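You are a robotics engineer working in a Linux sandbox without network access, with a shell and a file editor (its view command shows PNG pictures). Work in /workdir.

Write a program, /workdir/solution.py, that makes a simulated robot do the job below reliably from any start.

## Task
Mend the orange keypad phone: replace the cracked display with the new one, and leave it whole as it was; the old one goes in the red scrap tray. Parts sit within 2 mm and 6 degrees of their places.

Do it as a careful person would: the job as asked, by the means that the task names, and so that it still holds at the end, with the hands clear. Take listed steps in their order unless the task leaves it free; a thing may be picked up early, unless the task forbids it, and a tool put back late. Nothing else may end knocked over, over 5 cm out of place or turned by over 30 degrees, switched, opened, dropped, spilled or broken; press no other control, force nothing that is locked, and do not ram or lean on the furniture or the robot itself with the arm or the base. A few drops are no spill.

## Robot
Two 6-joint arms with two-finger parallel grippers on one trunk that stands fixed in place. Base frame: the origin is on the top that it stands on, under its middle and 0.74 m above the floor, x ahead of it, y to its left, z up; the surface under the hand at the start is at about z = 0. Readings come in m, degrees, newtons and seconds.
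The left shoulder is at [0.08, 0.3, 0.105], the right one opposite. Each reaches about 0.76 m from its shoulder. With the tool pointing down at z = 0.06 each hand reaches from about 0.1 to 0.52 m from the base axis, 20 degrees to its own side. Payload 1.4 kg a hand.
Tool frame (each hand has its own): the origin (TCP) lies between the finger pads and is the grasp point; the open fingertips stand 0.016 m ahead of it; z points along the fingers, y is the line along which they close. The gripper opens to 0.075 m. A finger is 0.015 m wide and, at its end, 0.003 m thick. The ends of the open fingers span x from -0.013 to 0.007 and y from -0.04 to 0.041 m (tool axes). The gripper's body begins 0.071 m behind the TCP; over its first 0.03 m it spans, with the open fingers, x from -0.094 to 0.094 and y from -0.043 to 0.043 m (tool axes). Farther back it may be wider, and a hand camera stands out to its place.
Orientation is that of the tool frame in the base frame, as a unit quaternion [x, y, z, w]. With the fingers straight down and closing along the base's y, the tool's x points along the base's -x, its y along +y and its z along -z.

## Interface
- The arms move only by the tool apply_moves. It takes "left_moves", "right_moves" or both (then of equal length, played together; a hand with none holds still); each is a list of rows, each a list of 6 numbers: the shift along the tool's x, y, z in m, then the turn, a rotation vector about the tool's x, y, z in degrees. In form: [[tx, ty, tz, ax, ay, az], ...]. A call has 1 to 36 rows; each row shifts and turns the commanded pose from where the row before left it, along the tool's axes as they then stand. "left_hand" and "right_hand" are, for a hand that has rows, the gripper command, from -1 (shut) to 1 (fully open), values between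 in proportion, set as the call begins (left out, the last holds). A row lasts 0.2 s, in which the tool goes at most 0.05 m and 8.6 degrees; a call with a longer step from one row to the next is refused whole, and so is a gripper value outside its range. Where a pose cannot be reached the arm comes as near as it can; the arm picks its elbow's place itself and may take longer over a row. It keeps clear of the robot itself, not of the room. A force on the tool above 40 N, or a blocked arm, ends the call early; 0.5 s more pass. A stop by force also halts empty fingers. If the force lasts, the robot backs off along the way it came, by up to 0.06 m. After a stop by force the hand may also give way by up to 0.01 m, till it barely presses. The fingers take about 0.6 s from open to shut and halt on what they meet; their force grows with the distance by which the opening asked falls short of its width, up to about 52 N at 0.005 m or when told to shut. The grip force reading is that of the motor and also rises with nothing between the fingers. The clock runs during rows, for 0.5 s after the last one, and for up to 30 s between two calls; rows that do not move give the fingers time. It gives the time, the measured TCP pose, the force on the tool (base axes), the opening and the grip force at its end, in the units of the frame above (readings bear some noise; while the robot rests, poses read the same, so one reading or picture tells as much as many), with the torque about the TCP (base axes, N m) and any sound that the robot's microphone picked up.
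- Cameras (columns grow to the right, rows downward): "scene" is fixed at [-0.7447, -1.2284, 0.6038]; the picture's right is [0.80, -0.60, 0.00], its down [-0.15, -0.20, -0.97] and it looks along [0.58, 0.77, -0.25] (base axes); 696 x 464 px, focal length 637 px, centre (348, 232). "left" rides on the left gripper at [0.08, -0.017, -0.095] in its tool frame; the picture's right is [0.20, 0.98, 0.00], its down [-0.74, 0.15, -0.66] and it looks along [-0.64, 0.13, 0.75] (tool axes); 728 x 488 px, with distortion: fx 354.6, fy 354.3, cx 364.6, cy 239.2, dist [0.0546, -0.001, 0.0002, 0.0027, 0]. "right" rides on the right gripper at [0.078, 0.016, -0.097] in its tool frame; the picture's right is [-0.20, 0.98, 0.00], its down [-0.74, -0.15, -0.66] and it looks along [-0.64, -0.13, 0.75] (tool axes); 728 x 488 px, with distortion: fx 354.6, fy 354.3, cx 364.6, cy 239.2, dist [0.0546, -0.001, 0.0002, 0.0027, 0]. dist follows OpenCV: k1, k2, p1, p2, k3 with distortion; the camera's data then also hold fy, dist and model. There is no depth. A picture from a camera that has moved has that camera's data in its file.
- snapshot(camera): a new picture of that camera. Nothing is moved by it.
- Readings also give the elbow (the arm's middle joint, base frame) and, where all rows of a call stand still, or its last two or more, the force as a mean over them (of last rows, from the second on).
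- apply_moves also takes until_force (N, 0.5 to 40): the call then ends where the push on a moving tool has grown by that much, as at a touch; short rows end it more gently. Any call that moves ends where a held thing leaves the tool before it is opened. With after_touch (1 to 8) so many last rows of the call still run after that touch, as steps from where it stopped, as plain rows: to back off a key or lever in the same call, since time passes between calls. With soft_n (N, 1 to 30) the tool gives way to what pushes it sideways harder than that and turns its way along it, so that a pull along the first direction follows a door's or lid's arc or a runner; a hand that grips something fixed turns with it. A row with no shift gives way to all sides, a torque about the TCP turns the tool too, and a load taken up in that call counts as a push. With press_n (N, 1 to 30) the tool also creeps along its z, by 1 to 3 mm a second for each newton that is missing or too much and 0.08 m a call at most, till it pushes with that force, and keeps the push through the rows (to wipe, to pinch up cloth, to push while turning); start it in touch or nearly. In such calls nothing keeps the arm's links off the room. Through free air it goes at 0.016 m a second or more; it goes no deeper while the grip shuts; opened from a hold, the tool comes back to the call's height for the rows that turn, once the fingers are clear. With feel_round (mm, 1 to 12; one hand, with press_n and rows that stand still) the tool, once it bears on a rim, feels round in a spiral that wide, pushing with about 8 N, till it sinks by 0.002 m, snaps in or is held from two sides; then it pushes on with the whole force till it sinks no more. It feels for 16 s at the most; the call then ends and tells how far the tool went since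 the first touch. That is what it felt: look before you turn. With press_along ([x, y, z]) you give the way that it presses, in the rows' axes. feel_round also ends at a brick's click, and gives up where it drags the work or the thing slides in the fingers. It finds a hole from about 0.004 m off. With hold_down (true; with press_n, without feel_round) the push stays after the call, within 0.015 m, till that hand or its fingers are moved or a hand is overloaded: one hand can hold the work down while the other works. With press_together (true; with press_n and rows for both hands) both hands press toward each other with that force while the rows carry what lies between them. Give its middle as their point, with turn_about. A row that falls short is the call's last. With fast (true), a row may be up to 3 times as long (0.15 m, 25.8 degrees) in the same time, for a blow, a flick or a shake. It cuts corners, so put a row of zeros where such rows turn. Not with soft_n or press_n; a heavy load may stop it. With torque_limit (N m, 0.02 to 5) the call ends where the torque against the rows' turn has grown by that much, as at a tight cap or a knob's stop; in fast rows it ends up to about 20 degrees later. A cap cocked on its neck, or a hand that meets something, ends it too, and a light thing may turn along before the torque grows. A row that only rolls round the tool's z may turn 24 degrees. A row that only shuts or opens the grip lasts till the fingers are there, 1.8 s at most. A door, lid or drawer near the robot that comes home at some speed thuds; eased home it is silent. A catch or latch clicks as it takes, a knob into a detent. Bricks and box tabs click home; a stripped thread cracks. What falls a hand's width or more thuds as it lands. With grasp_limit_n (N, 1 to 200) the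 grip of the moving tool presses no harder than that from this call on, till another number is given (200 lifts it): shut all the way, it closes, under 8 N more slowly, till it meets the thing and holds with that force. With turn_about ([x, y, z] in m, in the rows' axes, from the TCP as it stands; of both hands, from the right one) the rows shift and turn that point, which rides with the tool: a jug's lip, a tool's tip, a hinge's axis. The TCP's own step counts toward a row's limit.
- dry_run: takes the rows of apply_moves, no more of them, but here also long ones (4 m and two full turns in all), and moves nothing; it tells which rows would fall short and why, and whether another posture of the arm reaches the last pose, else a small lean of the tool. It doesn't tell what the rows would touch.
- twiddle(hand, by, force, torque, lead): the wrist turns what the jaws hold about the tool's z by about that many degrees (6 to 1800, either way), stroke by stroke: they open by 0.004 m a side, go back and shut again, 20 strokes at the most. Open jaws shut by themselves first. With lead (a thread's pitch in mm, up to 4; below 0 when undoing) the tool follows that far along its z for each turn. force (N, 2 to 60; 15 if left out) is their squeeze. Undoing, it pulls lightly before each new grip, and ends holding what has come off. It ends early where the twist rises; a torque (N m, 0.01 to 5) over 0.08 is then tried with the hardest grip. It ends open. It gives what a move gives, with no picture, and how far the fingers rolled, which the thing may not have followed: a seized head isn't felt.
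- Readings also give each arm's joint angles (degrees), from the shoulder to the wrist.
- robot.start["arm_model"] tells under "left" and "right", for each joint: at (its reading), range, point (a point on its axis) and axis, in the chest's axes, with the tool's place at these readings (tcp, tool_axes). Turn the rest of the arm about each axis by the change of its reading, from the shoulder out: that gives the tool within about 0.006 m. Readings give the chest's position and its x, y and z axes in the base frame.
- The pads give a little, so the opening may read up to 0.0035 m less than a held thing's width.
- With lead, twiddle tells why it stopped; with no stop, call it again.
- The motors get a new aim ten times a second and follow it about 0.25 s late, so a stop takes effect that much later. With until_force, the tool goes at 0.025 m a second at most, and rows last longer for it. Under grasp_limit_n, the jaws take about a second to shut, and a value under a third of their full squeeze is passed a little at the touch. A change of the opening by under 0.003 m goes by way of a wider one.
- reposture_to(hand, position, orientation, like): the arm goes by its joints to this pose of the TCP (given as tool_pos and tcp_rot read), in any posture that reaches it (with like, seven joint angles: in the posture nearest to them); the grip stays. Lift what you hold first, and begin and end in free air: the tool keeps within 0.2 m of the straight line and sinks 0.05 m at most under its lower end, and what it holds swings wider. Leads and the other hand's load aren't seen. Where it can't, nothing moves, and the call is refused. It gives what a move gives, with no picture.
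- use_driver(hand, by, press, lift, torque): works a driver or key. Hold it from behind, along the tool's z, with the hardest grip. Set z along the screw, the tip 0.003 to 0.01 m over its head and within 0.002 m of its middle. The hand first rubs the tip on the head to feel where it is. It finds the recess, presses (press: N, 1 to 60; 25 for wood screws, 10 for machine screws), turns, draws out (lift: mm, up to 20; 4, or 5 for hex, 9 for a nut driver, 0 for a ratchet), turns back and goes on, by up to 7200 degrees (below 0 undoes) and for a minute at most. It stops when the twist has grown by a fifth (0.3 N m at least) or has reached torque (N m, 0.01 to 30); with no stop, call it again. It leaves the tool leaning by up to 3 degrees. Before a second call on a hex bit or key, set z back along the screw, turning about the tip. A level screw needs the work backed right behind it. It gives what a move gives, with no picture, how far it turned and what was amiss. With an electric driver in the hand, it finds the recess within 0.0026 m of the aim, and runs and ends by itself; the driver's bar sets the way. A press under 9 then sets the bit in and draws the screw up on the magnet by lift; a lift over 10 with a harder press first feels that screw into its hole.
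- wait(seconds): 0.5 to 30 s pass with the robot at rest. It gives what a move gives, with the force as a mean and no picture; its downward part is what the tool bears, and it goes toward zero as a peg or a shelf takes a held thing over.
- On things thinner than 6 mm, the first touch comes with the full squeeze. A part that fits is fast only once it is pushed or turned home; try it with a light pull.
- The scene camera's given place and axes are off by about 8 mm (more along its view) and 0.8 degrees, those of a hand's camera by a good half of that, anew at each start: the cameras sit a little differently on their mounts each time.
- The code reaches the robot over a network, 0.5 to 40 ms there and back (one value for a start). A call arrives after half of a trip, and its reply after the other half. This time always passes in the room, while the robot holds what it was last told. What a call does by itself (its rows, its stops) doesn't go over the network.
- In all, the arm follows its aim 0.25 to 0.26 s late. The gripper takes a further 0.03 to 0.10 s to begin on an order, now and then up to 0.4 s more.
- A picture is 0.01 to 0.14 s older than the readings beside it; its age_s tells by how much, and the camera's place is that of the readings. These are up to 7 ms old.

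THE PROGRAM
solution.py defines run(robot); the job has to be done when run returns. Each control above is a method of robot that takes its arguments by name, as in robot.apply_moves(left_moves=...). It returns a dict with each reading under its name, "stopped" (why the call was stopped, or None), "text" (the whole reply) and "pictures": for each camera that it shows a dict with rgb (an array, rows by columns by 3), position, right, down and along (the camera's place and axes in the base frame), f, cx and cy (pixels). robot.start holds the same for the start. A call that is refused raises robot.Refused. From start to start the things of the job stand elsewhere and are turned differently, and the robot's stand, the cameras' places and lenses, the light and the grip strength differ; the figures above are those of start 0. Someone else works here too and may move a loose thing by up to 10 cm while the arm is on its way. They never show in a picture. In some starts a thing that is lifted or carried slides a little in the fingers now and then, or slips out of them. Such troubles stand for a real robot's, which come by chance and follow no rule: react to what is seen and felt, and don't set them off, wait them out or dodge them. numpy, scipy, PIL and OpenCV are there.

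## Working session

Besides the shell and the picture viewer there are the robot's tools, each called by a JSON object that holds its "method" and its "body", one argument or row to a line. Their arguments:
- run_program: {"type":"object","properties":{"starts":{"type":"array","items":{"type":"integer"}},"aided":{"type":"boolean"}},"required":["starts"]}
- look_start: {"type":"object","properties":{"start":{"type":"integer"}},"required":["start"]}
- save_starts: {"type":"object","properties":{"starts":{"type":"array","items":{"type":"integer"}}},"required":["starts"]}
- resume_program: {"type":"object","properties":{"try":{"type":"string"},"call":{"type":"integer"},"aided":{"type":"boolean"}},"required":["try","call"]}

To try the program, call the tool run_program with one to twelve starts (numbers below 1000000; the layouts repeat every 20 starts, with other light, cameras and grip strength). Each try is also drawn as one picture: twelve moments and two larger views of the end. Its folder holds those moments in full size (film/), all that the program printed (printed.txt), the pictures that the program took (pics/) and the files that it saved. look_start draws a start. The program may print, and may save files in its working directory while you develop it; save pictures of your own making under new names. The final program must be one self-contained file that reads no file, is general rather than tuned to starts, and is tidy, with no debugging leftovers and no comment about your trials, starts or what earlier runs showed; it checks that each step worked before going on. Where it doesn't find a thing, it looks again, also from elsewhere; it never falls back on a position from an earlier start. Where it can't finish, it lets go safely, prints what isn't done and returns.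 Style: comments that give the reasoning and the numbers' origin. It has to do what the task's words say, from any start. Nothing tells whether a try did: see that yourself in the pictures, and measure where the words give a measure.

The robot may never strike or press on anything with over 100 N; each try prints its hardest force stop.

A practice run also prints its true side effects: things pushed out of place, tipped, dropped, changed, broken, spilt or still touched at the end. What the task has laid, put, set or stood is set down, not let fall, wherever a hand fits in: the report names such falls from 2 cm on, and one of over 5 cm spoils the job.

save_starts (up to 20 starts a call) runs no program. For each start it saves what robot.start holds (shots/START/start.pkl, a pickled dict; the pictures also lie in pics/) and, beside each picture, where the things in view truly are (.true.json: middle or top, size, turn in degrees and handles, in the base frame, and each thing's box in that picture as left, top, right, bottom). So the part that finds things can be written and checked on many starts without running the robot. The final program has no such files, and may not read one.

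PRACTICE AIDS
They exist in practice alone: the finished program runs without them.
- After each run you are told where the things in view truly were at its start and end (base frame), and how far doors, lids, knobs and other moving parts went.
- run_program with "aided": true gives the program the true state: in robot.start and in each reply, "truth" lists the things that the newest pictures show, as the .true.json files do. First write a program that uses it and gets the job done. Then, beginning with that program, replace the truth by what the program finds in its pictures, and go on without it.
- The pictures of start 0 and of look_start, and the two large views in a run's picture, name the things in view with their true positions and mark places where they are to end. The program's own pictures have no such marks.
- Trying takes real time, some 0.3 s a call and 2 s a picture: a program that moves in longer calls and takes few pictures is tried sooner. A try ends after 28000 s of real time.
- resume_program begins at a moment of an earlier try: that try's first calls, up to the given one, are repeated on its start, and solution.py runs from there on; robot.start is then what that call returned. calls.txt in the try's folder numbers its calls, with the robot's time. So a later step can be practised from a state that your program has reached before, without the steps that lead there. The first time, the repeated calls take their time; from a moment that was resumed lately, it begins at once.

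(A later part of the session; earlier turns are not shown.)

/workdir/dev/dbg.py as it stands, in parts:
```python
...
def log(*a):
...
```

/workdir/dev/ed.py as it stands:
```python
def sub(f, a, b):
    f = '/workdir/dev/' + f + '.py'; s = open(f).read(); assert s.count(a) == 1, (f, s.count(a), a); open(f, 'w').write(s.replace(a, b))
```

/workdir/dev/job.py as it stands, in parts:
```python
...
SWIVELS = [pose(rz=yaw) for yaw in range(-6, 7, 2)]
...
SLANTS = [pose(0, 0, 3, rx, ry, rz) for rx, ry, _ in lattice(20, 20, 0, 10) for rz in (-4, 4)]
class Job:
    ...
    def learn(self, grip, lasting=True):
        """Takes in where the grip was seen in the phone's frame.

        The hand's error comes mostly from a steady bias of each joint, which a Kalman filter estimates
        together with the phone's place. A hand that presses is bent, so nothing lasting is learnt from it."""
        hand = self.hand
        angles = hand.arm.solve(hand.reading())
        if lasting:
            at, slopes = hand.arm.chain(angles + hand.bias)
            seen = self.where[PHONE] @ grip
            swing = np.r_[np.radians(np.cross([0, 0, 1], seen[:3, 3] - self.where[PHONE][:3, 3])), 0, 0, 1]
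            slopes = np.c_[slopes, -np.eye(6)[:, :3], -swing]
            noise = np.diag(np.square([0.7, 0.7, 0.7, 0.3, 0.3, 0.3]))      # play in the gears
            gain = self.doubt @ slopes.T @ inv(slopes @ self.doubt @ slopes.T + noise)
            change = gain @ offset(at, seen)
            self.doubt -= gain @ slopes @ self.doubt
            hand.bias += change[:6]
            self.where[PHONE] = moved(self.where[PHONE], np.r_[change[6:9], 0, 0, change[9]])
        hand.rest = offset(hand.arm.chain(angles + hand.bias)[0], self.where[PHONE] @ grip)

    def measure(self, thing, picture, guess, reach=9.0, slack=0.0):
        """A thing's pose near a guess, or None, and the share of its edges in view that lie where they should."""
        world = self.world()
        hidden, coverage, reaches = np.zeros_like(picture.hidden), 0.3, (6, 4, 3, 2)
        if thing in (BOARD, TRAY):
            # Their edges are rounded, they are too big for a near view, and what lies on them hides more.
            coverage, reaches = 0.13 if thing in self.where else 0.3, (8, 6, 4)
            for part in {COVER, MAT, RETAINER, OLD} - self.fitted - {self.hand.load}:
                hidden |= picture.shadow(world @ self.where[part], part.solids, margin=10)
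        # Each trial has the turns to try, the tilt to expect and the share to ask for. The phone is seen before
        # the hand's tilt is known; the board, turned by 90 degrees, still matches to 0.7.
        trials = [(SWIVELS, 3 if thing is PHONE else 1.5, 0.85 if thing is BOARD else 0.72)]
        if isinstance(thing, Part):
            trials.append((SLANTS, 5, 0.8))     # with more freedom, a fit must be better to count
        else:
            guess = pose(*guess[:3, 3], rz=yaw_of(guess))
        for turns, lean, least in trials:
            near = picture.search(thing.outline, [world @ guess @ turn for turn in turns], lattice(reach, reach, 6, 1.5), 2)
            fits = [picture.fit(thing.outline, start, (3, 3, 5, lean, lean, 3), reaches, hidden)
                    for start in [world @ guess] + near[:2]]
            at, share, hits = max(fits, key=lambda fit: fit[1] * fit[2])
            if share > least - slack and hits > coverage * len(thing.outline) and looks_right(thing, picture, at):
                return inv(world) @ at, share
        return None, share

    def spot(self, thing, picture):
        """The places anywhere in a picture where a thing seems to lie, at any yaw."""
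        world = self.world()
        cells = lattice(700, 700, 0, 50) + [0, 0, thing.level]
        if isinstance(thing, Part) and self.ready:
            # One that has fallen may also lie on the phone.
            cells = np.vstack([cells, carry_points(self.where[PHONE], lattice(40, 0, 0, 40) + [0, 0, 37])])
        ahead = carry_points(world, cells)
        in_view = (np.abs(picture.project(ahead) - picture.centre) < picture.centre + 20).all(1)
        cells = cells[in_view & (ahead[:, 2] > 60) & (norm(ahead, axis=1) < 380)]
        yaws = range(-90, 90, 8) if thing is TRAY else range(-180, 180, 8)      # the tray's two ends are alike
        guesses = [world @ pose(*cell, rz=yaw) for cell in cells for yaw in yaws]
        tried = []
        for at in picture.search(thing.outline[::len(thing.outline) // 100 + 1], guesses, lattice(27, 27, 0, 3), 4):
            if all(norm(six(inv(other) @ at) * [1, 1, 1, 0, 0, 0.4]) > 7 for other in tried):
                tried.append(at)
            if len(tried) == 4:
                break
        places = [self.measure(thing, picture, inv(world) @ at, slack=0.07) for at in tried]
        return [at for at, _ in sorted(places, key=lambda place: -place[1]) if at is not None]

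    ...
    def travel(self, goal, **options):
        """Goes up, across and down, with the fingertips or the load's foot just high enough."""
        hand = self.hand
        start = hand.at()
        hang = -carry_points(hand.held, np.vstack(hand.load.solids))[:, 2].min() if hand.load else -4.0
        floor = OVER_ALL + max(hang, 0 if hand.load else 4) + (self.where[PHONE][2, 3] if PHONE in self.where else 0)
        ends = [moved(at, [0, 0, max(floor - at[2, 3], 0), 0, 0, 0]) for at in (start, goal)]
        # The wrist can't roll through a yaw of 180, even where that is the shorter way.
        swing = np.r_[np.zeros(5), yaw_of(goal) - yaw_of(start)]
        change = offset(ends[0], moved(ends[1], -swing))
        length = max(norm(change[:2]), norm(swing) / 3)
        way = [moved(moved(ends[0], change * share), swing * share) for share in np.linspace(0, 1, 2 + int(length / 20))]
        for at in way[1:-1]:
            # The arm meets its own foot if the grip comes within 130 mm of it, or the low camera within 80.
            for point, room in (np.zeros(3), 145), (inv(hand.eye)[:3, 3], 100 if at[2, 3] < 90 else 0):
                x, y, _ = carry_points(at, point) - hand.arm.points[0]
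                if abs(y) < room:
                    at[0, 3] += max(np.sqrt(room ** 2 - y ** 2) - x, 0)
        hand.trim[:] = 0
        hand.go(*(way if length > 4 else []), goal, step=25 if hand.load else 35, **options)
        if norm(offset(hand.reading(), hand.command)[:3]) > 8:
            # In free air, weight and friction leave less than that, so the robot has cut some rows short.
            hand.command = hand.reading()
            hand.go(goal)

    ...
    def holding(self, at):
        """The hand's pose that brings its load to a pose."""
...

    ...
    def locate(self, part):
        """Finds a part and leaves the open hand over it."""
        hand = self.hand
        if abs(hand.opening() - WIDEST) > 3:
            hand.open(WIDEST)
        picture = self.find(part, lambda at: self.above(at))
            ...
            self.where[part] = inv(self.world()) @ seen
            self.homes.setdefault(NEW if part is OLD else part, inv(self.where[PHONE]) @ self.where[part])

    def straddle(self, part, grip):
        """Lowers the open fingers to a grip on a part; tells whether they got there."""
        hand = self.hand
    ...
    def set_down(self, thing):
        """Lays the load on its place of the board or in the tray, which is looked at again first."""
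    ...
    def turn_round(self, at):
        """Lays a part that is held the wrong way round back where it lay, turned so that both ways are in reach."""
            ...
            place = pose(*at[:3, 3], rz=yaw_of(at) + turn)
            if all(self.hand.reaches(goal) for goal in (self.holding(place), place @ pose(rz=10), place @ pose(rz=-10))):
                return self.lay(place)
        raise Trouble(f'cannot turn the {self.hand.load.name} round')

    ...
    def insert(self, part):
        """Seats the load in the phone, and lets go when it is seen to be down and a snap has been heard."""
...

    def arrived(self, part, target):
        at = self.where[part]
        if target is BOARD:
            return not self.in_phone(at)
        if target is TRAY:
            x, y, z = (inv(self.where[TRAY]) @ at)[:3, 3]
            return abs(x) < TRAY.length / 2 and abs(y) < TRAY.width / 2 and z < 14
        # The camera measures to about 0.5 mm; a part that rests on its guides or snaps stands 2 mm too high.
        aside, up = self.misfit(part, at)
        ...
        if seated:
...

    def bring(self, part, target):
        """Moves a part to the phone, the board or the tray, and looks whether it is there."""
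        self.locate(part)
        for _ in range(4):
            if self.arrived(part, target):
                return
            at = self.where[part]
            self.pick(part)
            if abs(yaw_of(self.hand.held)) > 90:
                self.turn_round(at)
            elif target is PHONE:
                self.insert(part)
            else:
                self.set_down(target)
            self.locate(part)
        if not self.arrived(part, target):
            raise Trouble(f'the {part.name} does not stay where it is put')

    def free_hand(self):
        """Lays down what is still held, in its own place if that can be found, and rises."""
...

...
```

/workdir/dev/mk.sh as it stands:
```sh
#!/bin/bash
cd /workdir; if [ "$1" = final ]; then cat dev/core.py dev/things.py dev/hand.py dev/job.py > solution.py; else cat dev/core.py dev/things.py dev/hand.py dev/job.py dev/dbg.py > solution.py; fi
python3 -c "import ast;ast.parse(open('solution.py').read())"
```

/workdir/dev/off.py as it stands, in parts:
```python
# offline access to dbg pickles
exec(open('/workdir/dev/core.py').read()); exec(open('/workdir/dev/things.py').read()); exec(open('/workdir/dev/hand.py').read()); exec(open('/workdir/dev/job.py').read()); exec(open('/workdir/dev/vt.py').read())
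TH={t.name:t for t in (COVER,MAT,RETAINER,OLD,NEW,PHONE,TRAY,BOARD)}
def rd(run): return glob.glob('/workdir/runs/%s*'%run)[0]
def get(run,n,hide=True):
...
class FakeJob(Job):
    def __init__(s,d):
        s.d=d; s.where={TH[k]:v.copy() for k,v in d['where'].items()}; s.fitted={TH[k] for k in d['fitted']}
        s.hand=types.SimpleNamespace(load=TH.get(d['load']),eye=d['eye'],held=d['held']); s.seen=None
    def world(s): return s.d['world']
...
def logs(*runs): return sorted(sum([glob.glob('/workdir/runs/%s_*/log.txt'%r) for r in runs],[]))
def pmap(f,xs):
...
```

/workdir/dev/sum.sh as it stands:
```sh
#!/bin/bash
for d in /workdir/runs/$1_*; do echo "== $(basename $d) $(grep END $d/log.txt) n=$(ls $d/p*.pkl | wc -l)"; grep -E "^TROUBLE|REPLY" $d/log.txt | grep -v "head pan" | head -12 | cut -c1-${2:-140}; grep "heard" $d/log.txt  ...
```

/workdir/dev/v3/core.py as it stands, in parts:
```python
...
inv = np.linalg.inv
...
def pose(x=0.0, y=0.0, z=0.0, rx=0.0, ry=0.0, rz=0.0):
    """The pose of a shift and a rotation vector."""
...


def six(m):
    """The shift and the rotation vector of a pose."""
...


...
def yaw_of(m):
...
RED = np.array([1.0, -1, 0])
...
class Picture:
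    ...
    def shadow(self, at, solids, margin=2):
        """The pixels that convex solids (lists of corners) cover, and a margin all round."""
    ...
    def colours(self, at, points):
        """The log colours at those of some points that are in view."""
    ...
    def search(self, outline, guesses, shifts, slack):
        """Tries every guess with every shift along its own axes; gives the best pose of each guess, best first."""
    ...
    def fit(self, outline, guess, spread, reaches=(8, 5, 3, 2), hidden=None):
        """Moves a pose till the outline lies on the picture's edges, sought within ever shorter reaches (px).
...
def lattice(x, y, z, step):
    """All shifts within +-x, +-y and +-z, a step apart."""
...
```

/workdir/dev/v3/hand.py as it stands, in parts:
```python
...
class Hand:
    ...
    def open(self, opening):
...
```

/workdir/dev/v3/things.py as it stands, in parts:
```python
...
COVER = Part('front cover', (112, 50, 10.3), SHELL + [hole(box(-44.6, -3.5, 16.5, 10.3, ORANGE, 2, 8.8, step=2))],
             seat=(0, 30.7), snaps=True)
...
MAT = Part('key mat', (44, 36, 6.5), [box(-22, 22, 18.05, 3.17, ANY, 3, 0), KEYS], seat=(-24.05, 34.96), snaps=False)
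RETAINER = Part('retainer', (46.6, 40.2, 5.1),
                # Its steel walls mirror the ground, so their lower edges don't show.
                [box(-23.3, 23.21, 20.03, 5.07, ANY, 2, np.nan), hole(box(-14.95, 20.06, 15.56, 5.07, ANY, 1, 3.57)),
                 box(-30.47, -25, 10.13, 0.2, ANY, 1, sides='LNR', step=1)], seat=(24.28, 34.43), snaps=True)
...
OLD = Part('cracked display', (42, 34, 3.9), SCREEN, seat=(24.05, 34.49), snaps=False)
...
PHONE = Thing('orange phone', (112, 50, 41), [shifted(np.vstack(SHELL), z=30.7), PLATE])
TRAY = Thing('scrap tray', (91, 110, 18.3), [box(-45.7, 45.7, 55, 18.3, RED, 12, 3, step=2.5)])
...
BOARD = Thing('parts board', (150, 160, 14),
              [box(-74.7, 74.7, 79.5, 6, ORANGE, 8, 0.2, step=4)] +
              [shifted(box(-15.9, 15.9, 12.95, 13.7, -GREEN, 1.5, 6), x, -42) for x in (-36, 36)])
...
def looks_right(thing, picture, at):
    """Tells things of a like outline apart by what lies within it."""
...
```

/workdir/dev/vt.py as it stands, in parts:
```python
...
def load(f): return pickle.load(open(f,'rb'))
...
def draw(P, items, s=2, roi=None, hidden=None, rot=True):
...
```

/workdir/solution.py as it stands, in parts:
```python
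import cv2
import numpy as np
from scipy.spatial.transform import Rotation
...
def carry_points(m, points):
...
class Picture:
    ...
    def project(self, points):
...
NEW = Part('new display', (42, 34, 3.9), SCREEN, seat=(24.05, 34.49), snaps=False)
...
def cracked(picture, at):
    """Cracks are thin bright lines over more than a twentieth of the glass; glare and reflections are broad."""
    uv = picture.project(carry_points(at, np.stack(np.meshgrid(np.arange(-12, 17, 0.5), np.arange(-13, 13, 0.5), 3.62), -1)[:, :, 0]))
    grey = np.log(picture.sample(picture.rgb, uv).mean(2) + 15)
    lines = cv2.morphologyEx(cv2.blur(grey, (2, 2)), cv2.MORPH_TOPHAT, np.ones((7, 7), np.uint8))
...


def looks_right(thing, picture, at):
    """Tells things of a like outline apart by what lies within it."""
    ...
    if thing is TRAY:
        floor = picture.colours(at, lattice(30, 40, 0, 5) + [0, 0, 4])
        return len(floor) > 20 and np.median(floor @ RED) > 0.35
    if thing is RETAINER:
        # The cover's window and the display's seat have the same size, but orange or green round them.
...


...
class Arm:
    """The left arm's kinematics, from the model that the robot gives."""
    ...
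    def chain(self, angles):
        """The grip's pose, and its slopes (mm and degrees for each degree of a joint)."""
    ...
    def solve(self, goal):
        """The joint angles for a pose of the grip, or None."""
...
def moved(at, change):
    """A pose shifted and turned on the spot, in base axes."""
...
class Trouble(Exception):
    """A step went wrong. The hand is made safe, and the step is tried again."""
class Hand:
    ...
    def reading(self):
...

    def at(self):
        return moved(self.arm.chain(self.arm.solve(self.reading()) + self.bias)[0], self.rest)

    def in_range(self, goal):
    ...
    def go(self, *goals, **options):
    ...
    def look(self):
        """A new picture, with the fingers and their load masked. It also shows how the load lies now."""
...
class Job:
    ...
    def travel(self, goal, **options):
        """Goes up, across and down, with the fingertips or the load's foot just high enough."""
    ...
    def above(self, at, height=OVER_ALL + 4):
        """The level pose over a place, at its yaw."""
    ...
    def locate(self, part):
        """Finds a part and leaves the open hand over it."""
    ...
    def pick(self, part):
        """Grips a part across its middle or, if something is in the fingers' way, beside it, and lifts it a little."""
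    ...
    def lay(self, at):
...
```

```bash
cd /workdir; cat > /tmp/c.py <<'E'
exec(open('/workdir/dev/off.py').read())
np.set_printoptions(precision=1,suppress=True,linewidth=200)
ims=[]
for n in (23,24,25):
    P,d=get('029_start5',n); J=FakeJob(d); J.ready=True
    for z in (14,20):
        g=J.where[PHONE]@pose(31,117,z,rz=4); at,sh=J.measure(RETAINER,P,g,reach=12); print(n,z,round(sh,2),None if at is None else six(inv(J.where[PHONE])@at))
print([l.strip()[:150] for l in open(rd('029_start5')+'/log.txt') if re.match('  p2[4-7] ',l)][:6])
P,d=get('029_start5',24); cv2.imwrite('v/m.jpg',draw(P,[],3,(300,560,200,440)))
E
python3 /tmp/c.py
```

```text
23 14 0.99 [ 29.3 115.   16.5  15.8 -17.2   0.3]
23 20 0.97 [ 29.2 114.9  16.8  15.5 -17.3   0.3]
24 14 0.77 [ 30.9 115.9  16.6   0.   -3.7  -0.1]
24 20 0.77 [ 30.9 115.9  16.6   0.   -3.7  -0.1]
25 14 0.99 [ 29.8 115.4  16.   15.8 -15.5   1. ]
25 20 0.99 [ 29.8 115.4  16.   15.9 -15.5   1. ]
['p24 measure retainer 0.76/0.68 guess [ 29.7 117.8  13.8   8.1] [ 31.3 116.1  14.5   1.4  -1.7  -0.2] hand [-1.7  3.3 37.8 -1.3  1.6  8.4]', 'p25 measure cracked display 0.97/0.97 guess [16.9  1.6 34.   1.2] [24.3  0.1 34.3 -0.   0.   0.1] hand [-8.9  2.8 16.7 -0.2  0.1  1.2]', 'p25 phone 0.96/0.73 rest [-0.1  0.2  0.2  0.   0.1  0.1]', 'p26 measure cracked display 0.96/0.96 guess [24.1 -0.  34.6  0.1] [24.  -0.2 34.4  0.2 -0.   0. ] hand [ 0.4  0.1  0.9 -0.1  0.1  0.3]', 'p27 held 0.97/0.66 [-0.6  0.1 -0.7  0.2  0.1 -0.3]']
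```

View /workdir/v/m.jpg

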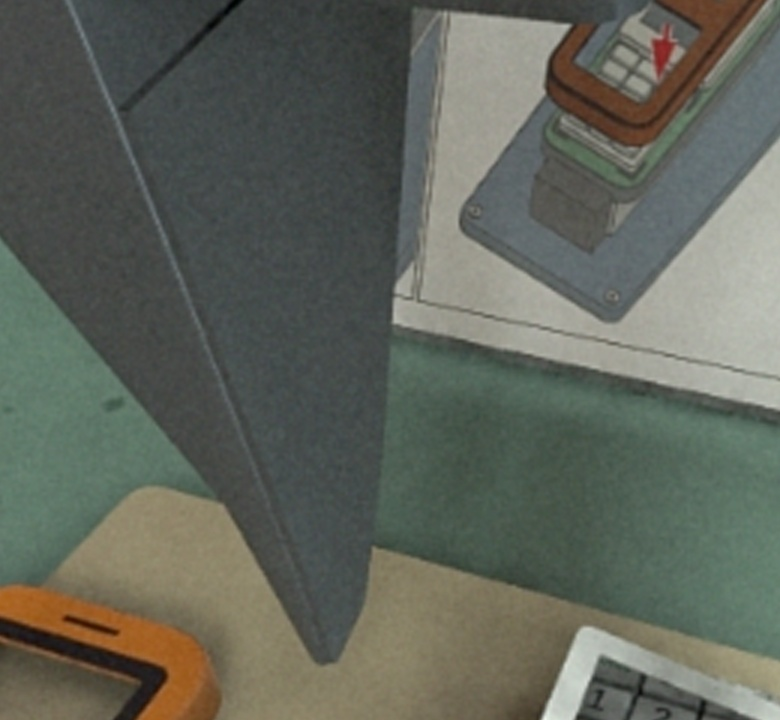

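```bash
cd /workdir; cat > /tmp/e.py <<'E'
exec(open('/workdir/dev/ed.py').read())
s=open('/workdir/dev/job.py').read()
a=s.index('    def measure('); b=s.index('    def spot(')
s=s[:a]+'''    def measure(self, thing, picture, guess, reach=9.0, slack=0.0):
        """A thing's pose near a guess, or None, and the share of its edges in view that lie where they should."""
        world = self.world()
        hidden, coverage, reaches = np.zeros_like(picture.hidden), 0.3, (6, 4, 3, 2)
        if not isinstance(thing, Part):
            guess = pose(*guess[:3, 3], rz=yaw_of(guess))
        if thing in (BOARD, TRAY):
            # Their edges are rounded, they are too big for a near view, and what lies on them hides more.
            coverage, reaches = 0.13 if thing in self.where else 0.3, (8, 6, 4)
            for part in {COVER, MAT, RETAINER, OLD} - self.fitted - {self.hand.load}:
                hidden |= picture.shadow(world @ self.where[part], part.solids, margin=10)

        def best_fit(turns, lean):
            guesses = [world @ guess @ turn for turn in turns]
            starts = [world @ guess] + picture.search(thing.outline, guesses, lattice(reach, reach, 6, 1.5), 2)[:2]
            fits = [picture.fit(thing.outline, start, (3, 3, 5, lean, lean, 3), reaches, hidden) for start in starts]
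            return max(fits, key=lambda fit: fit[1] * fit[2])

        # The phone is seen before the hand's tilt is known.
        at, share, hits = best_fit(SWIVELS, 3 if thing is PHONE else 1.5)
        if isinstance(thing, Part) and self.ready and 0.35 < share < 0.85:
            # With more freedom a fit is always a little better, so it must be much better to count.
            slanted = best_fit(SLANTS, 5)
            if slanted[1] > max(share + 0.15, 0.8):
                at, share, hits = slanted
        least = 0.85 if thing is BOARD else 0.72       # turned by 90 degrees, the board still matches to 0.7
        found = share > least - slack and hits > coverage * len(thing.outline) and looks_right(thing, picture, at)
        return inv(world) @ at if found else None, share

'''+s[b:]
open('/workdir/dev/job.py','w').write(s)
sub('off',"s.seen=None","s.seen=None; s.ready=True")
E
python3 /tmp/e.py; cat > /tmp/c.py <<'E'
exec(open('/workdir/dev/off.py').read())
np.set_printoptions(precision=1,suppress=True,linewidth=200)
jobs=[]; tot=0
for f in logs('028','030','031','032','033'):
    run=f.split('/')[3]
    if run in ('030_start1012','031_start1012','031_start2112','031_start1502'): continue
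    L=open(f).read().split('\n')
    for i,l in enumerate(L):
        m=re.match(r'  p(\d+) measure (key mat|retainer|front cover|new display|cracked display) (\S+)/',l)
        if m and 'None' not in l and L[i-1].startswith(('bring','pick','let_go')):
            tot+=1
            if float(m[3])<0.87: jobs.append((run,int(m[1]),m[2],m[3],L[i-1][:4]))
def one(j):
    P,d=get(j[0],j[1]); J=FakeJob(d); t=TH[j[2]]; g=J.where[t]; r=3 if j[4]=='pick' else 12
    a,s=J.measure(t,P,g,reach=r); J.ready=False; b,s0=J.measure(t,P,g,reach=r)
    return j,s0,s,None if a is None or b is None else six(inv(b)@a)
R=pmap(one,jobs); print(tot,len(R),sorted(round(r[1],2) for r in R))
for r in R:
    if r[1]!=r[2]: print(r)
for n in (23,24,25):
    P,d=get('029_start5',n); J=FakeJob(d); print(n,[six(inv(J.where[PHONE])@a) for a in J.spot(RETAINER,P)])
E
time timeout 560 python3 /tmp/c.py
```

```text
888 15 [np.float64(0.72), np.float64(0.82), np.float64(0.82), np.float64(0.82), np.float64(0.84), np.float64(0.84), np.float64(0.84), np.float64(0.84), np.float64(0.84), np.float64(0.84), np.float64(0.85), np.float64(0.85), np.float64(0.85), np.float64(0.86), np.float64(0.86)]
23 [array([ 29.5, 115.5,  15.8,  16.6, -16.7,   0.7])]
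24 [array([ 32.3, 116.6,  15.8,  14.7, -15.8,   0.9])]
25 [array([ 43.6, 131.6,   0.8,  20.8, -11.2,   4.3])]
real	0m13.565s
user	0m17.481s
sys	0m1.399s
```

```bash
cd /workdir; cat > dev/flip.py <<'E'

# ---- development only: lays one part down the wrong way round before it is fetched
_bring = Job.bring; FLIP = {}
def _fbring(self, part, target):
    if not FLIP:
        ph = self.where[PHONE][:2, 3]
        FLIP.update(part=[NEW, MAT, RETAINER, COVER][int(np.clip(round((ph[1] - 188) / 50), 0, 3))])
    if target is PHONE and part is FLIP['part']:
        FLIP['part'] = None
        self.locate(part); at = self.where[part]; self.pick(part)
        for yaw in sorted(range(-150, 151, 10), key=abs):
            g = pose(*at[:3, 3], rz=yaw)
            if self.hand.reaches(g) and self.hand.reaches(g @ pose(rz=180)) and abs(yaw) > 30: break
        self.lay(g); self.locate(part)
        self.travel(self.above(self.where[part] @ pose(rz=180)))
        self.where[part] = self.measure(part, self.hand.look(), self.where[part], reach=12)[0]
        self.pick(part); self.lay(pose(*at[:3, 3], rz=175)); log('FLIPPED', part.name)
    return _bring(self, part, target)
Job.bring = _fbring
E
dev/mk.sh; cat dev/flip.py >> solution.py; python3 - <<'E'
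import glob,json
for k in range(20):
    T={}
    for f in glob.glob('/workdir/shots/%d/pics/*.true.json'%k):
        d=json.load(open(f))
        for t in (d if isinstance(d,list) else d.get('things',d)): T[t['name']]=t
    print(k,T['orange front cover']['centre'][:2],end='; ')
E
```

```text
0 [0.208, 0.188]; 1 [0.308, 0.338]; 2 [0.258, 0.188]; 3 [0.258, 0.288]; 4 [0.308, 0.238]; 5 [0.208, 0.238]; 6 [0.308, 0.188]; 7 [0.308, 0.238]; 8 [0.258, 0.288]; 9 [0.308, 0.238]; 10 [0.258, 0.188]; 11 [0.258, 0.188]; 12 [0.308, 0.188]; 13 [0.258, 0.188]; 14 [0.308, 0.288]; 15 [0.308, 0.238]; 16 [0.258, 0.188]; 17 [0.258, 0.288]; 18 [0.308, 0.338]; 19 [0.258, 0.288]; 
```

{"method": "run_program", "body": {
  "starts": [2,4,3,1]
}}

```text
start 2: the program ran to its end; ended at 388 s after 339 calls; force stops 0; side effects: none; picture: runs/034_start2/film.png
truly, at the start (base frame, m): new display middle [0.165, 0.096, 0.016], turned -107.0 degrees; white key mat middle [0.234, 0.188, 0.038], turned -90.0 degrees; green keypad phone body middle [0.258, 0.188, 0.031], turned -90.0 degrees; orange front cover middle [0.258, 0.188, 0.036], turned -90.0 degrees; cracked display middle [0.282, 0.188, 0.036], turned -90.0 degrees; scrap tray top [0.328, 0.038, 0.004], turned -90.0 degrees; phone rebuild leaflet middle [0.527, -0.352, 0.133], turned -90.0 degrees; keypad phone leaflet middle [0.538, 0.23, 0.133], turned -90.0 degrees; stripped grey chassis middle [0.273, -0.352, 0.027], turned -90.0 degrees; beige parts board middle [0.258, 0.348, 0.007], turned -90.0 degrees; teal logic board middle [0.313, -0.141, 0.016], turned -90.0 degrees; white parts board middle [0.273, -0.187, 0.007], turned -90.0 degrees; square camera module middle [0.259, -0.179, 0.018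], turned -90.0 degrees; blue earphone socket middle [0.259, -0.131, 0.017], turned -90.0 degrees; green port board middle [0.213, -0.145, 0.016], turned -90.0 degrees; grey parts board middle [0.273, -0.517, 0.009], turned -90.0 degrees
truly, at the end (base frame, m): new display middle [0.282, 0.188, 0.036], turned -90.0 degrees; white key mat middle [0.234, 0.188, 0.038], turned -90.0 degrees; green keypad phone body middle [0.258, 0.188, 0.031], turned -90.0 degrees; steel display retainer middle [0.279, 0.188, 0.037], turned -90.0 degrees; orange front cover middle [0.258, 0.188, 0.036], turned -90.0 degrees; cracked display middle [0.328, 0.038, 0.006], turned -90.0 degrees; scrap tray top [0.328, 0.038, 0.004], turned -90.0 degrees; phone rebuild leaflet middle [0.527, -0.352, 0.133], turned -90.0 degrees; stripped grey chassis middle [0.273, -0.352, 0.027], turned -90.0 degrees; black spares board middle [0.165, 0.096, 0.007], turned -107.0 degrees; beige parts board middle [0.258, 0.348, 0.007], turned -90.0 degrees; red scrap tray middle [0.328, 0.038, 0.01], turned -90.0 degrees; teal logic board middle [0.313, -0.141, 0.016], turned -90.0 degrees; white parts board middle [0.273, -0.187, 0.007], turned -90.0 degrees; square camera module middle [0.259, -0.179, 0.018], turned -90.0 degrees; blue earphone socket middle [0.259, -0.131, 0.017], turned -90.0 degrees
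Done: the phone has its new display, and the cracked one lies in the scrap tray.

start 4: the program ran to its end; ended at 415 s after 378 calls; force stops 0; side effects: none; picture: runs/034_start4/film.png
truly, at the start (base frame, m): new display middle [0.193, 0.126, 0.016], turned -80.0 degrees; white key mat middle [0.284, 0.238, 0.038], turned -90.0 degrees; green keypad phone body middle [0.308, 0.238, 0.031], turned -90.0 degrees; steel display retainer middle [0.329, 0.238, 0.037], turned -90.0 degrees; orange front cover middle [0.308, 0.238, 0.036], turned -90.0 degrees; cracked display middle [0.332, 0.238, 0.036], turned -90.0 degrees; scrap tray top [0.378, 0.088, 0.004], turned -90.0 degrees; stripped grey chassis middle [0.323, -0.302, 0.027], turned -90.0 degrees; keypad phone leaflet middle [0.54, 0.333, 0.133], turned -91.0 degrees; silver shield cover middle [0.379, -0.171, 0.013], turned -90.0 degrees; beige parts board middle [0.308, 0.398, 0.007], turned -90.0 degrees; phone rebuild leaflet middle [0.577, -0.302, 0.133], turned -90.0 degrees; round gold buzzer motor middle [0.309, -0.177, 0.016], turned -90.0 degrees; white parts board middle [0.323, -0.137, 0.007], turned -90.0 degrees; grey parts board middle [0.323, -0.467, 0.009], turned -90.0 degrees; teal logic board middle [0.363, -0.091, 0.016], turned -90.0 degrees
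truly, at the end (base frame, m): new display middle [0.332, 0.238, 0.036], turned -90.0 degrees; white key mat middle [0.284, 0.238, 0.038], turned -90.0 degrees; green keypad phone body middle [0.308, 0.238, 0.031], turned -90.0 degrees; steel display retainer middle [0.329, 0.238, 0.037], turned -90.0 degrees; orange front cover middle [0.308, 0.238, 0.036], turned -90.0 degrees; cracked display middle [0.379, 0.088, 0.006], turned -90.0 degrees; scrap tray top [0.378, 0.088, 0.004], turned -90.0 degrees; stripped grey chassis middle [0.323, -0.302, 0.027], turned -90.0 degrees; silver shield cover middle [0.379, -0.171, 0.013], turned -90.0 degrees; phone rebuild leaflet middle [0.577, -0.302, 0.133], turned -90.0 degrees; round gold buzzer motor middle [0.309, -0.177, 0.016], turned -90.0 degrees; beige parts board middle [0.308, 0.398, 0.007], turned -90.0 degrees; red scrap tray middle [0.378, 0.088, 0.01], turned -90.0 degrees; black spares board middle [0.193, 0.126, 0.007], turned -80.0 degrees; white parts board middle [0.323, -0.137, 0.007], turned -90.0 degrees; grey parts board middle [0.323, -0.467, 0.009], turned -90.0 degrees
Done: the phone has its new display, and the cracked one lies in the scrap tray.

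start 3: the program ran to its end; ended at 382 s after 333 calls; force stops 0; side effects: none; picture: runs/034_start3/film.png
truly, at the start (base frame, m): new display middle [0.149, 0.2, 0.016], turned -99.0 degrees; white key mat middle [0.234, 0.288, 0.038], turned -90.0 degrees; green keypad phone body middle [0.258, 0.288, 0.031], turned -90.0 degrees; orange front cover middle [0.258, 0.288, 0.036], turned -90.0 degrees; cracked display middle [0.282, 0.288, 0.036], turned -90.0 degrees; scrap tray top [0.328, 0.138, 0.004], turned -90.0 degrees; keypad phone leaflet middle [0.529, 0.296, 0.133], turned -83.0 degrees; phone rebuild leaflet middle [0.527, -0.252, 0.133], turned -90.0 degrees; stripped grey chassis middle [0.273, -0.252, 0.027], turned -90.0 degrees; red scrap tray middle [0.328, 0.138, 0.01], turned -90.0 degrees; grey parts board middle [0.273, -0.417, 0.009], turned -90.0 degrees; beige parts board middle [0.258, 0.448, 0.007], turned -90.0 degrees; slim black battery middle [0.197, -0.417, 0.017], turned 0.0 degrees; white parts board middle [0.273, -0.087, 0.007], turned -90.0 degrees; square camera module middle [0.259, -0.079, 0.018], turned -90.0 degrees; teal logic board middle [0.313, -0.041, 0.016], turned -90.0 degrees
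truly, at the end (base frame, m): new display middle [0.282, 0.288, 0.036], turned -90.0 degrees; white key mat middle [0.234, 0.288, 0.038], turned -90.0 degrees; green keypad phone body middle [0.258, 0.288, 0.031], turned -90.0 degrees; steel display retainer middle [0.279, 0.288, 0.037], turned -90.0 degrees; orange front cover middle [0.258, 0.288, 0.036], turned -90.0 degrees; cracked display middle [0.329, 0.137, 0.006], turned -90.0 degrees; scrap tray top [0.328, 0.138, 0.004], turned -90.0 degrees; phone rebuild leaflet middle [0.527, -0.252, 0.133], turned -90.0 degrees; stripped grey chassis middle [0.273, -0.252, 0.027], turned -90.0 degrees; black spares board middle [0.149, 0.2, 0.007], turned -99.0 degrees; beige parts board middle [0.258, 0.448, 0.007], turned -90.0 degrees; red scrap tray middle [0.328, 0.138, 0.01], turned -90.0 degrees; grey parts board middle [0.273, -0.417, 0.009], turned -90.0 degrees; slim black battery middle [0.197, -0.417, 0.017], turned 0.0 degrees; keypad phone leaflet middle [0.529, 0.296, 0.133], turned -83.0 degrees; white parts board middle [0.273, -0.087, 0.007], turned -90.0 degrees
Done: the phone has its new display, and the cracked one lies in the scrap tray.

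start 1: the program ran to its end; ended at 425 s after 349 calls; force stops 0; side effects: none; picture: runs/034_start1/film.png
truly, at the start (base frame, m): new display middle [0.199, 0.208, 0.016], turned -104.0 degrees; white key mat middle [0.284, 0.338, 0.038], turned -90.0 degrees; green keypad phone body middle [0.308, 0.338, 0.031], turned -90.0 degrees; steel display retainer middle [0.329, 0.338, 0.037], turned -90.0 degrees; orange front cover middle [0.308, 0.338, 0.036], turned -90.0 degrees; cracked display middle [0.332, 0.338, 0.036], turned -90.0 degrees; scrap tray top [0.361, 0.193, 0.004], turned 78.0 degrees; stripped grey chassis middle [0.323, -0.202, 0.027], turned -90.0 degrees; red scrap tray middle [0.361, 0.193, 0.01], turned 78.0 degrees; grey parts board middle [0.323, -0.367, 0.009], turned -90.0 degrees; keypad phone leaflet middle [0.576, 0.354, 0.133], turned -96.0 degrees; phone rebuild leaflet middle [0.577, -0.202, 0.133], turned -90.0 degrees; black spares board middle [0.199, 0.208, 0.007], turned -104.0 degrees; beige parts board middle [0.308, 0.498, 0.007], turned -90.0 degrees; silver shield cover middle [0.379, -0.071, 0.013], turned -90.0 degrees; round gold buzzer motor middle [0.309, -0.077, 0.016], turned -90.0 degrees
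truly, at the end (base frame, m): new display middle [0.332, 0.338, 0.036], turned -90.0 degrees; white key mat middle [0.284, 0.338, 0.038], turned -90.0 degrees; green keypad phone body middle [0.308, 0.338, 0.031], turned -90.0 degrees; steel display retainer middle [0.329, 0.338, 0.037], turned -90.0 degrees; orange front cover middle [0.308, 0.338, 0.036], turned -90.0 degrees; cracked display middle [0.362, 0.193, 0.006], turned -90.0 degrees; scrap tray top [0.361, 0.193, 0.004], turned 78.0 degrees; stripped grey chassis middle [0.323, -0.202, 0.027], turned -90.0 degrees; grey parts board middle [0.323, -0.367, 0.009], turned -90.0 degrees; red scrap tray middle [0.361, 0.193, 0.01], turned 78.0 degrees; beige parts board middle [0.308, 0.498, 0.007], turned -90.0 degrees; phone rebuild leaflet middle [0.577, -0.202, 0.133], turned -90.0 degrees; black spares board middle [0.199, 0.208, 0.007], turned -104.0 degrees; silver shield cover middle [0.379, -0.071, 0.013], turned -90.0 degrees; round gold buzzer motor middle [0.309, -0.077, 0.016], turned -90.0 degrees; keypad phone leaflet middle [0.576, 0.354, 0.133], turned -96.0 degrees
Done: the phone has its new display, and the cracked one lies in the scrap tray.
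```

```bash
cd /workdir; cp dev/{core,things,hand,job}.py dev/v3/; grep -c "FLIPPED" runs/034_*/log.txt; grep "^turn_round" runs/034_*/log.txt; dev/sum.sh 034; dev/mk.sh
```

```text
runs/034_start1/log.txt:1
runs/034_start2/log.txt:1
runs/034_start3/log.txt:1
runs/034_start4/log.txt:1
runs/034_start1/log.txt:turn_round t=364 real=471 c302
runs/034_start2/log.txt:turn_round t=225 real=291 c204
runs/034_start3/log.txt:turn_round t=254 real=334 c227
runs/034_start4/log.txt:turn_round t=298 real=380 c264
runs/034_start4/log.txt:turn_round t=327 real=414 c305
== 034_start1 END t=424 real=555 n=66
dis 0.40/0.79 dis 0.32/0.06f ret 0.30/-0.05 ret 0.14/-0.11f mat 0.18/1.38 mat 0.36/0.00f cov 0.22/0.21 cov 0.43/0.06f 
== 034_start2 END t=388 real=502 n=62
dis 0.54/0.03 dis 0.46/-0.21f ret 0.27/-0.11 ret 0.14/0.07f mat 0.33/0.30 mat 0.10/0.32f cov 0.44/0.34 cov 0.31/0.22f 
== 034_start3 END t=382 real=504 n=60
dis 0.34/0.56 dis 0.47/-0.16f ret 0.21/-0.05 ret 0.19/-0.00f mat 0.47/0.71 mat 0.31/0.50f cov 0.65/0.21 cov 0.50/0.25f 
== 034_start4 END t=415 real=537 n=67
dis 0.16/0.69 dis 0.15/0.35f ret 0.25/0.04 ret 0.14/-0.05f mat 0.50/-0.02 mat 0.27/0.06f cov 0.35/0.62 cov 0.31/0.24f 
```

```bash
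cd /workdir; cat > /tmp/c.py <<'E'
exec(open('/workdir/dev/off.py').read())
import pickle
print([k for k in pickle.load(open('/workdir/shots/0/start.pkl','rb')) if 'joint' in k])
v=[];w=[]
for f in logs('028','030','031','032','033','034'):
    run=f.split('/')[3]; L=open(f).read().split('\n')
    for i,l in enumerate(L):
        m=re.match(r'  p(\d+) measure (cracked display|new display) (\S+)/.*\] \[(.*)\] hand',l)
        if m and L[i-1].startswith(('let_go','bring')):
            P,d=get(run,int(m[1])); at=d['where']['orange phone']@pose(*np.array(m[4].split(),float))
            c=P.colours(d['world']@at@pose(z=-4),lattice(30,40,0,5)+[0,0,4])
            (v if L[i-1].startswith('let_go') and m[2]=='cracked display' else w).append((round(float(np.median(c@RED)),2),len(c)))
print('tray',len(v),sorted(v)[:8],min(n for _,n in v)); print('else',len(w),sorted(w)[-5:])
E
python3 /tmp/c.py; awk 'length>120 {print FILENAME": "FNR": "length}' dev/{core,things,hand,job}.py
```

```text
['left_joint angles', 'right_joint angles']
tray 41 [(0.7, 221), (0.7, 221), (0.73, 221), (0.73, 221), (0.76, 221), (0.76, 221), (0.77, 221), (0.77, 221)] 219
else 129 [(0.03, 221), (0.03, 221), (0.04, 221), (0.06, 221), (0.07, 220)]
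dev/things.py: 73: 134
dev/job.py: 161: 121
dev/job.py: 317: 121
```

```bash
cd /workdir; cat > /tmp/e.py <<'E'
exec(open('/workdir/dev/ed.py').read())
sub('core','''import cv2
''','''"""Mends the orange keypad phone with the left arm.

The front cover, the key mat and the retainer come off and wait on the parts board, the cracked display goes in the
scrap tray, and the new display and the three parts go back in.

The arm's readings are some millimetres and degrees off, while the parts have 0.3 mm of play. So every move is aimed
by the hand's camera, which fits known outlines to the edges in its pictures, and the last half millimetre is left
to the phone's own guides and snaps. After each step the part is looked at again; what went wrong is done anew.
"""
import cv2
''')
sub('things','''    uv = picture.project(carry_points(at, np.stack(np.meshgrid(np.arange(-12, 17, 0.5), np.arange(-13, 13, 0.5), 3.62), -1)[:, :, 0]))
''','''    x, y = np.meshgrid(np.arange(-12, 17, 0.5), np.arange(-13, 13, 0.5))
    uv = picture.project(carry_points(at, np.dstack([x, y, np.full_like(x, 3.62)])))
''')
sub('things','''def looks_right(thing, picture, at):''','''def red_all_round(picture, at):
    """Whether the tray's floor lies round a place. It has twice as much red as green, the bench and boards less."""
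    floor = picture.colours(at, lattice(30, 40, 0, 5))
    return len(floor) > 20 and np.median(floor @ RED) > 0.35


def looks_right(thing, picture, at):''')
sub('things','''        floor = picture.colours(at, lattice(30, 40, 0, 5) + [0, 0, 4])
        return len(floor) > 20 and np.median(floor @ RED) > 0.35
''','''        return red_all_round(picture, at @ pose(z=4))
''')
sub('hand','''    def at(self):
        return moved(self.arm.chain(self.arm.solve(self.reading()) + self.bias)[0], self.rest)
''','''    def angles(self):
        """The joints' angles. Worked out from the pose, they are finer than their own readings."""
        angles = self.arm.solve(self.reading())
        return np.array(self.reply['left_joint angles'])[Arm.JOINTS] if angles is None else angles

    def at(self):
        return moved(self.arm.chain(self.angles() + self.bias)[0], self.rest)
''')
sub('job','''angles = hand.arm.solve(hand.reading())''','''angles = hand.angles()''')
sub('job','''        way = [moved(moved(ends[0], change * share), swing * share) for share in np.linspace(0, 1, 2 + int(length / 20))]
''','''        shares = np.linspace(0, 1, 2 + int(length / 20))
        way = [moved(moved(ends[0], change * share), swing * share) for share in shares]
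''')
sub('job','''            if all(self.hand.reaches(goal) for goal in (self.holding(place), place @ pose(rz=10), place @ pose(rz=-10))):
''','''            if all(map(self.hand.reaches, (self.holding(place), place @ pose(rz=15), place @ pose(rz=-15)))):
''')
sub('job','''        """Finds a part and leaves the open hand over it."""''','''        """Finds a part and leaves the open hand over it; returns the picture from there."""''')
sub('job','''inv(self.where[PHONE]) @ self.where[part])

    def straddle''','''inv(self.where[PHONE]) @ self.where[part])
        return picture

    def straddle''')
sub('job','''    def arrived(self, part, target):
        at = self.where[part]
''','''    def arrived(self, part, target):
        """Looks for a part, and tells whether it lies where it is to go."""
        picture = self.locate(part)
        at = self.where[part]
''')
sub('job','''            x, y, z = (inv(self.where[TRAY]) @ at)[:3, 3]
            return abs(x) < TRAY.length / 2 and abs(y) < TRAY.width / 2 and z < 14
''','''            return red_all_round(picture, self.world() @ at) and at[2, 3] - self.where[TRAY][2, 3] < 14
''')
s=open('/workdir/dev/job.py').read()
a=s.index('    def bring('); b=s.index('    def free_hand(')
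s=s[:a]+'''    def bring(self, part, target):
        """Moves a part to the phone, the board or the tray, till it is seen to be there."""
        for _ in range(4):
            if self.arrived(part, target):
                return
            at = self.where[part]
            self.pick(part)
            if abs(yaw_of(self.hand.held)) > 90:
                self.turn_round(at)
            elif target is PHONE:
                self.insert(part)
            else:
                self.set_down(target)
        if not self.arrived(part, target):
            raise Trouble(f'the {part.name} does not stay where it is put')

'''+s[b:]
open('/workdir/dev/job.py','w').write(s)
E
python3 /tmp/e.py; awk 'length>120 {print FILENAME": "FNR": "length}' dev/{core,things,hand,job}.py; dev/mk.sh; python3 -m pyflakes solution.py 2>&1 | head -5
```

```text
python3.13: No module named pyflakes
```

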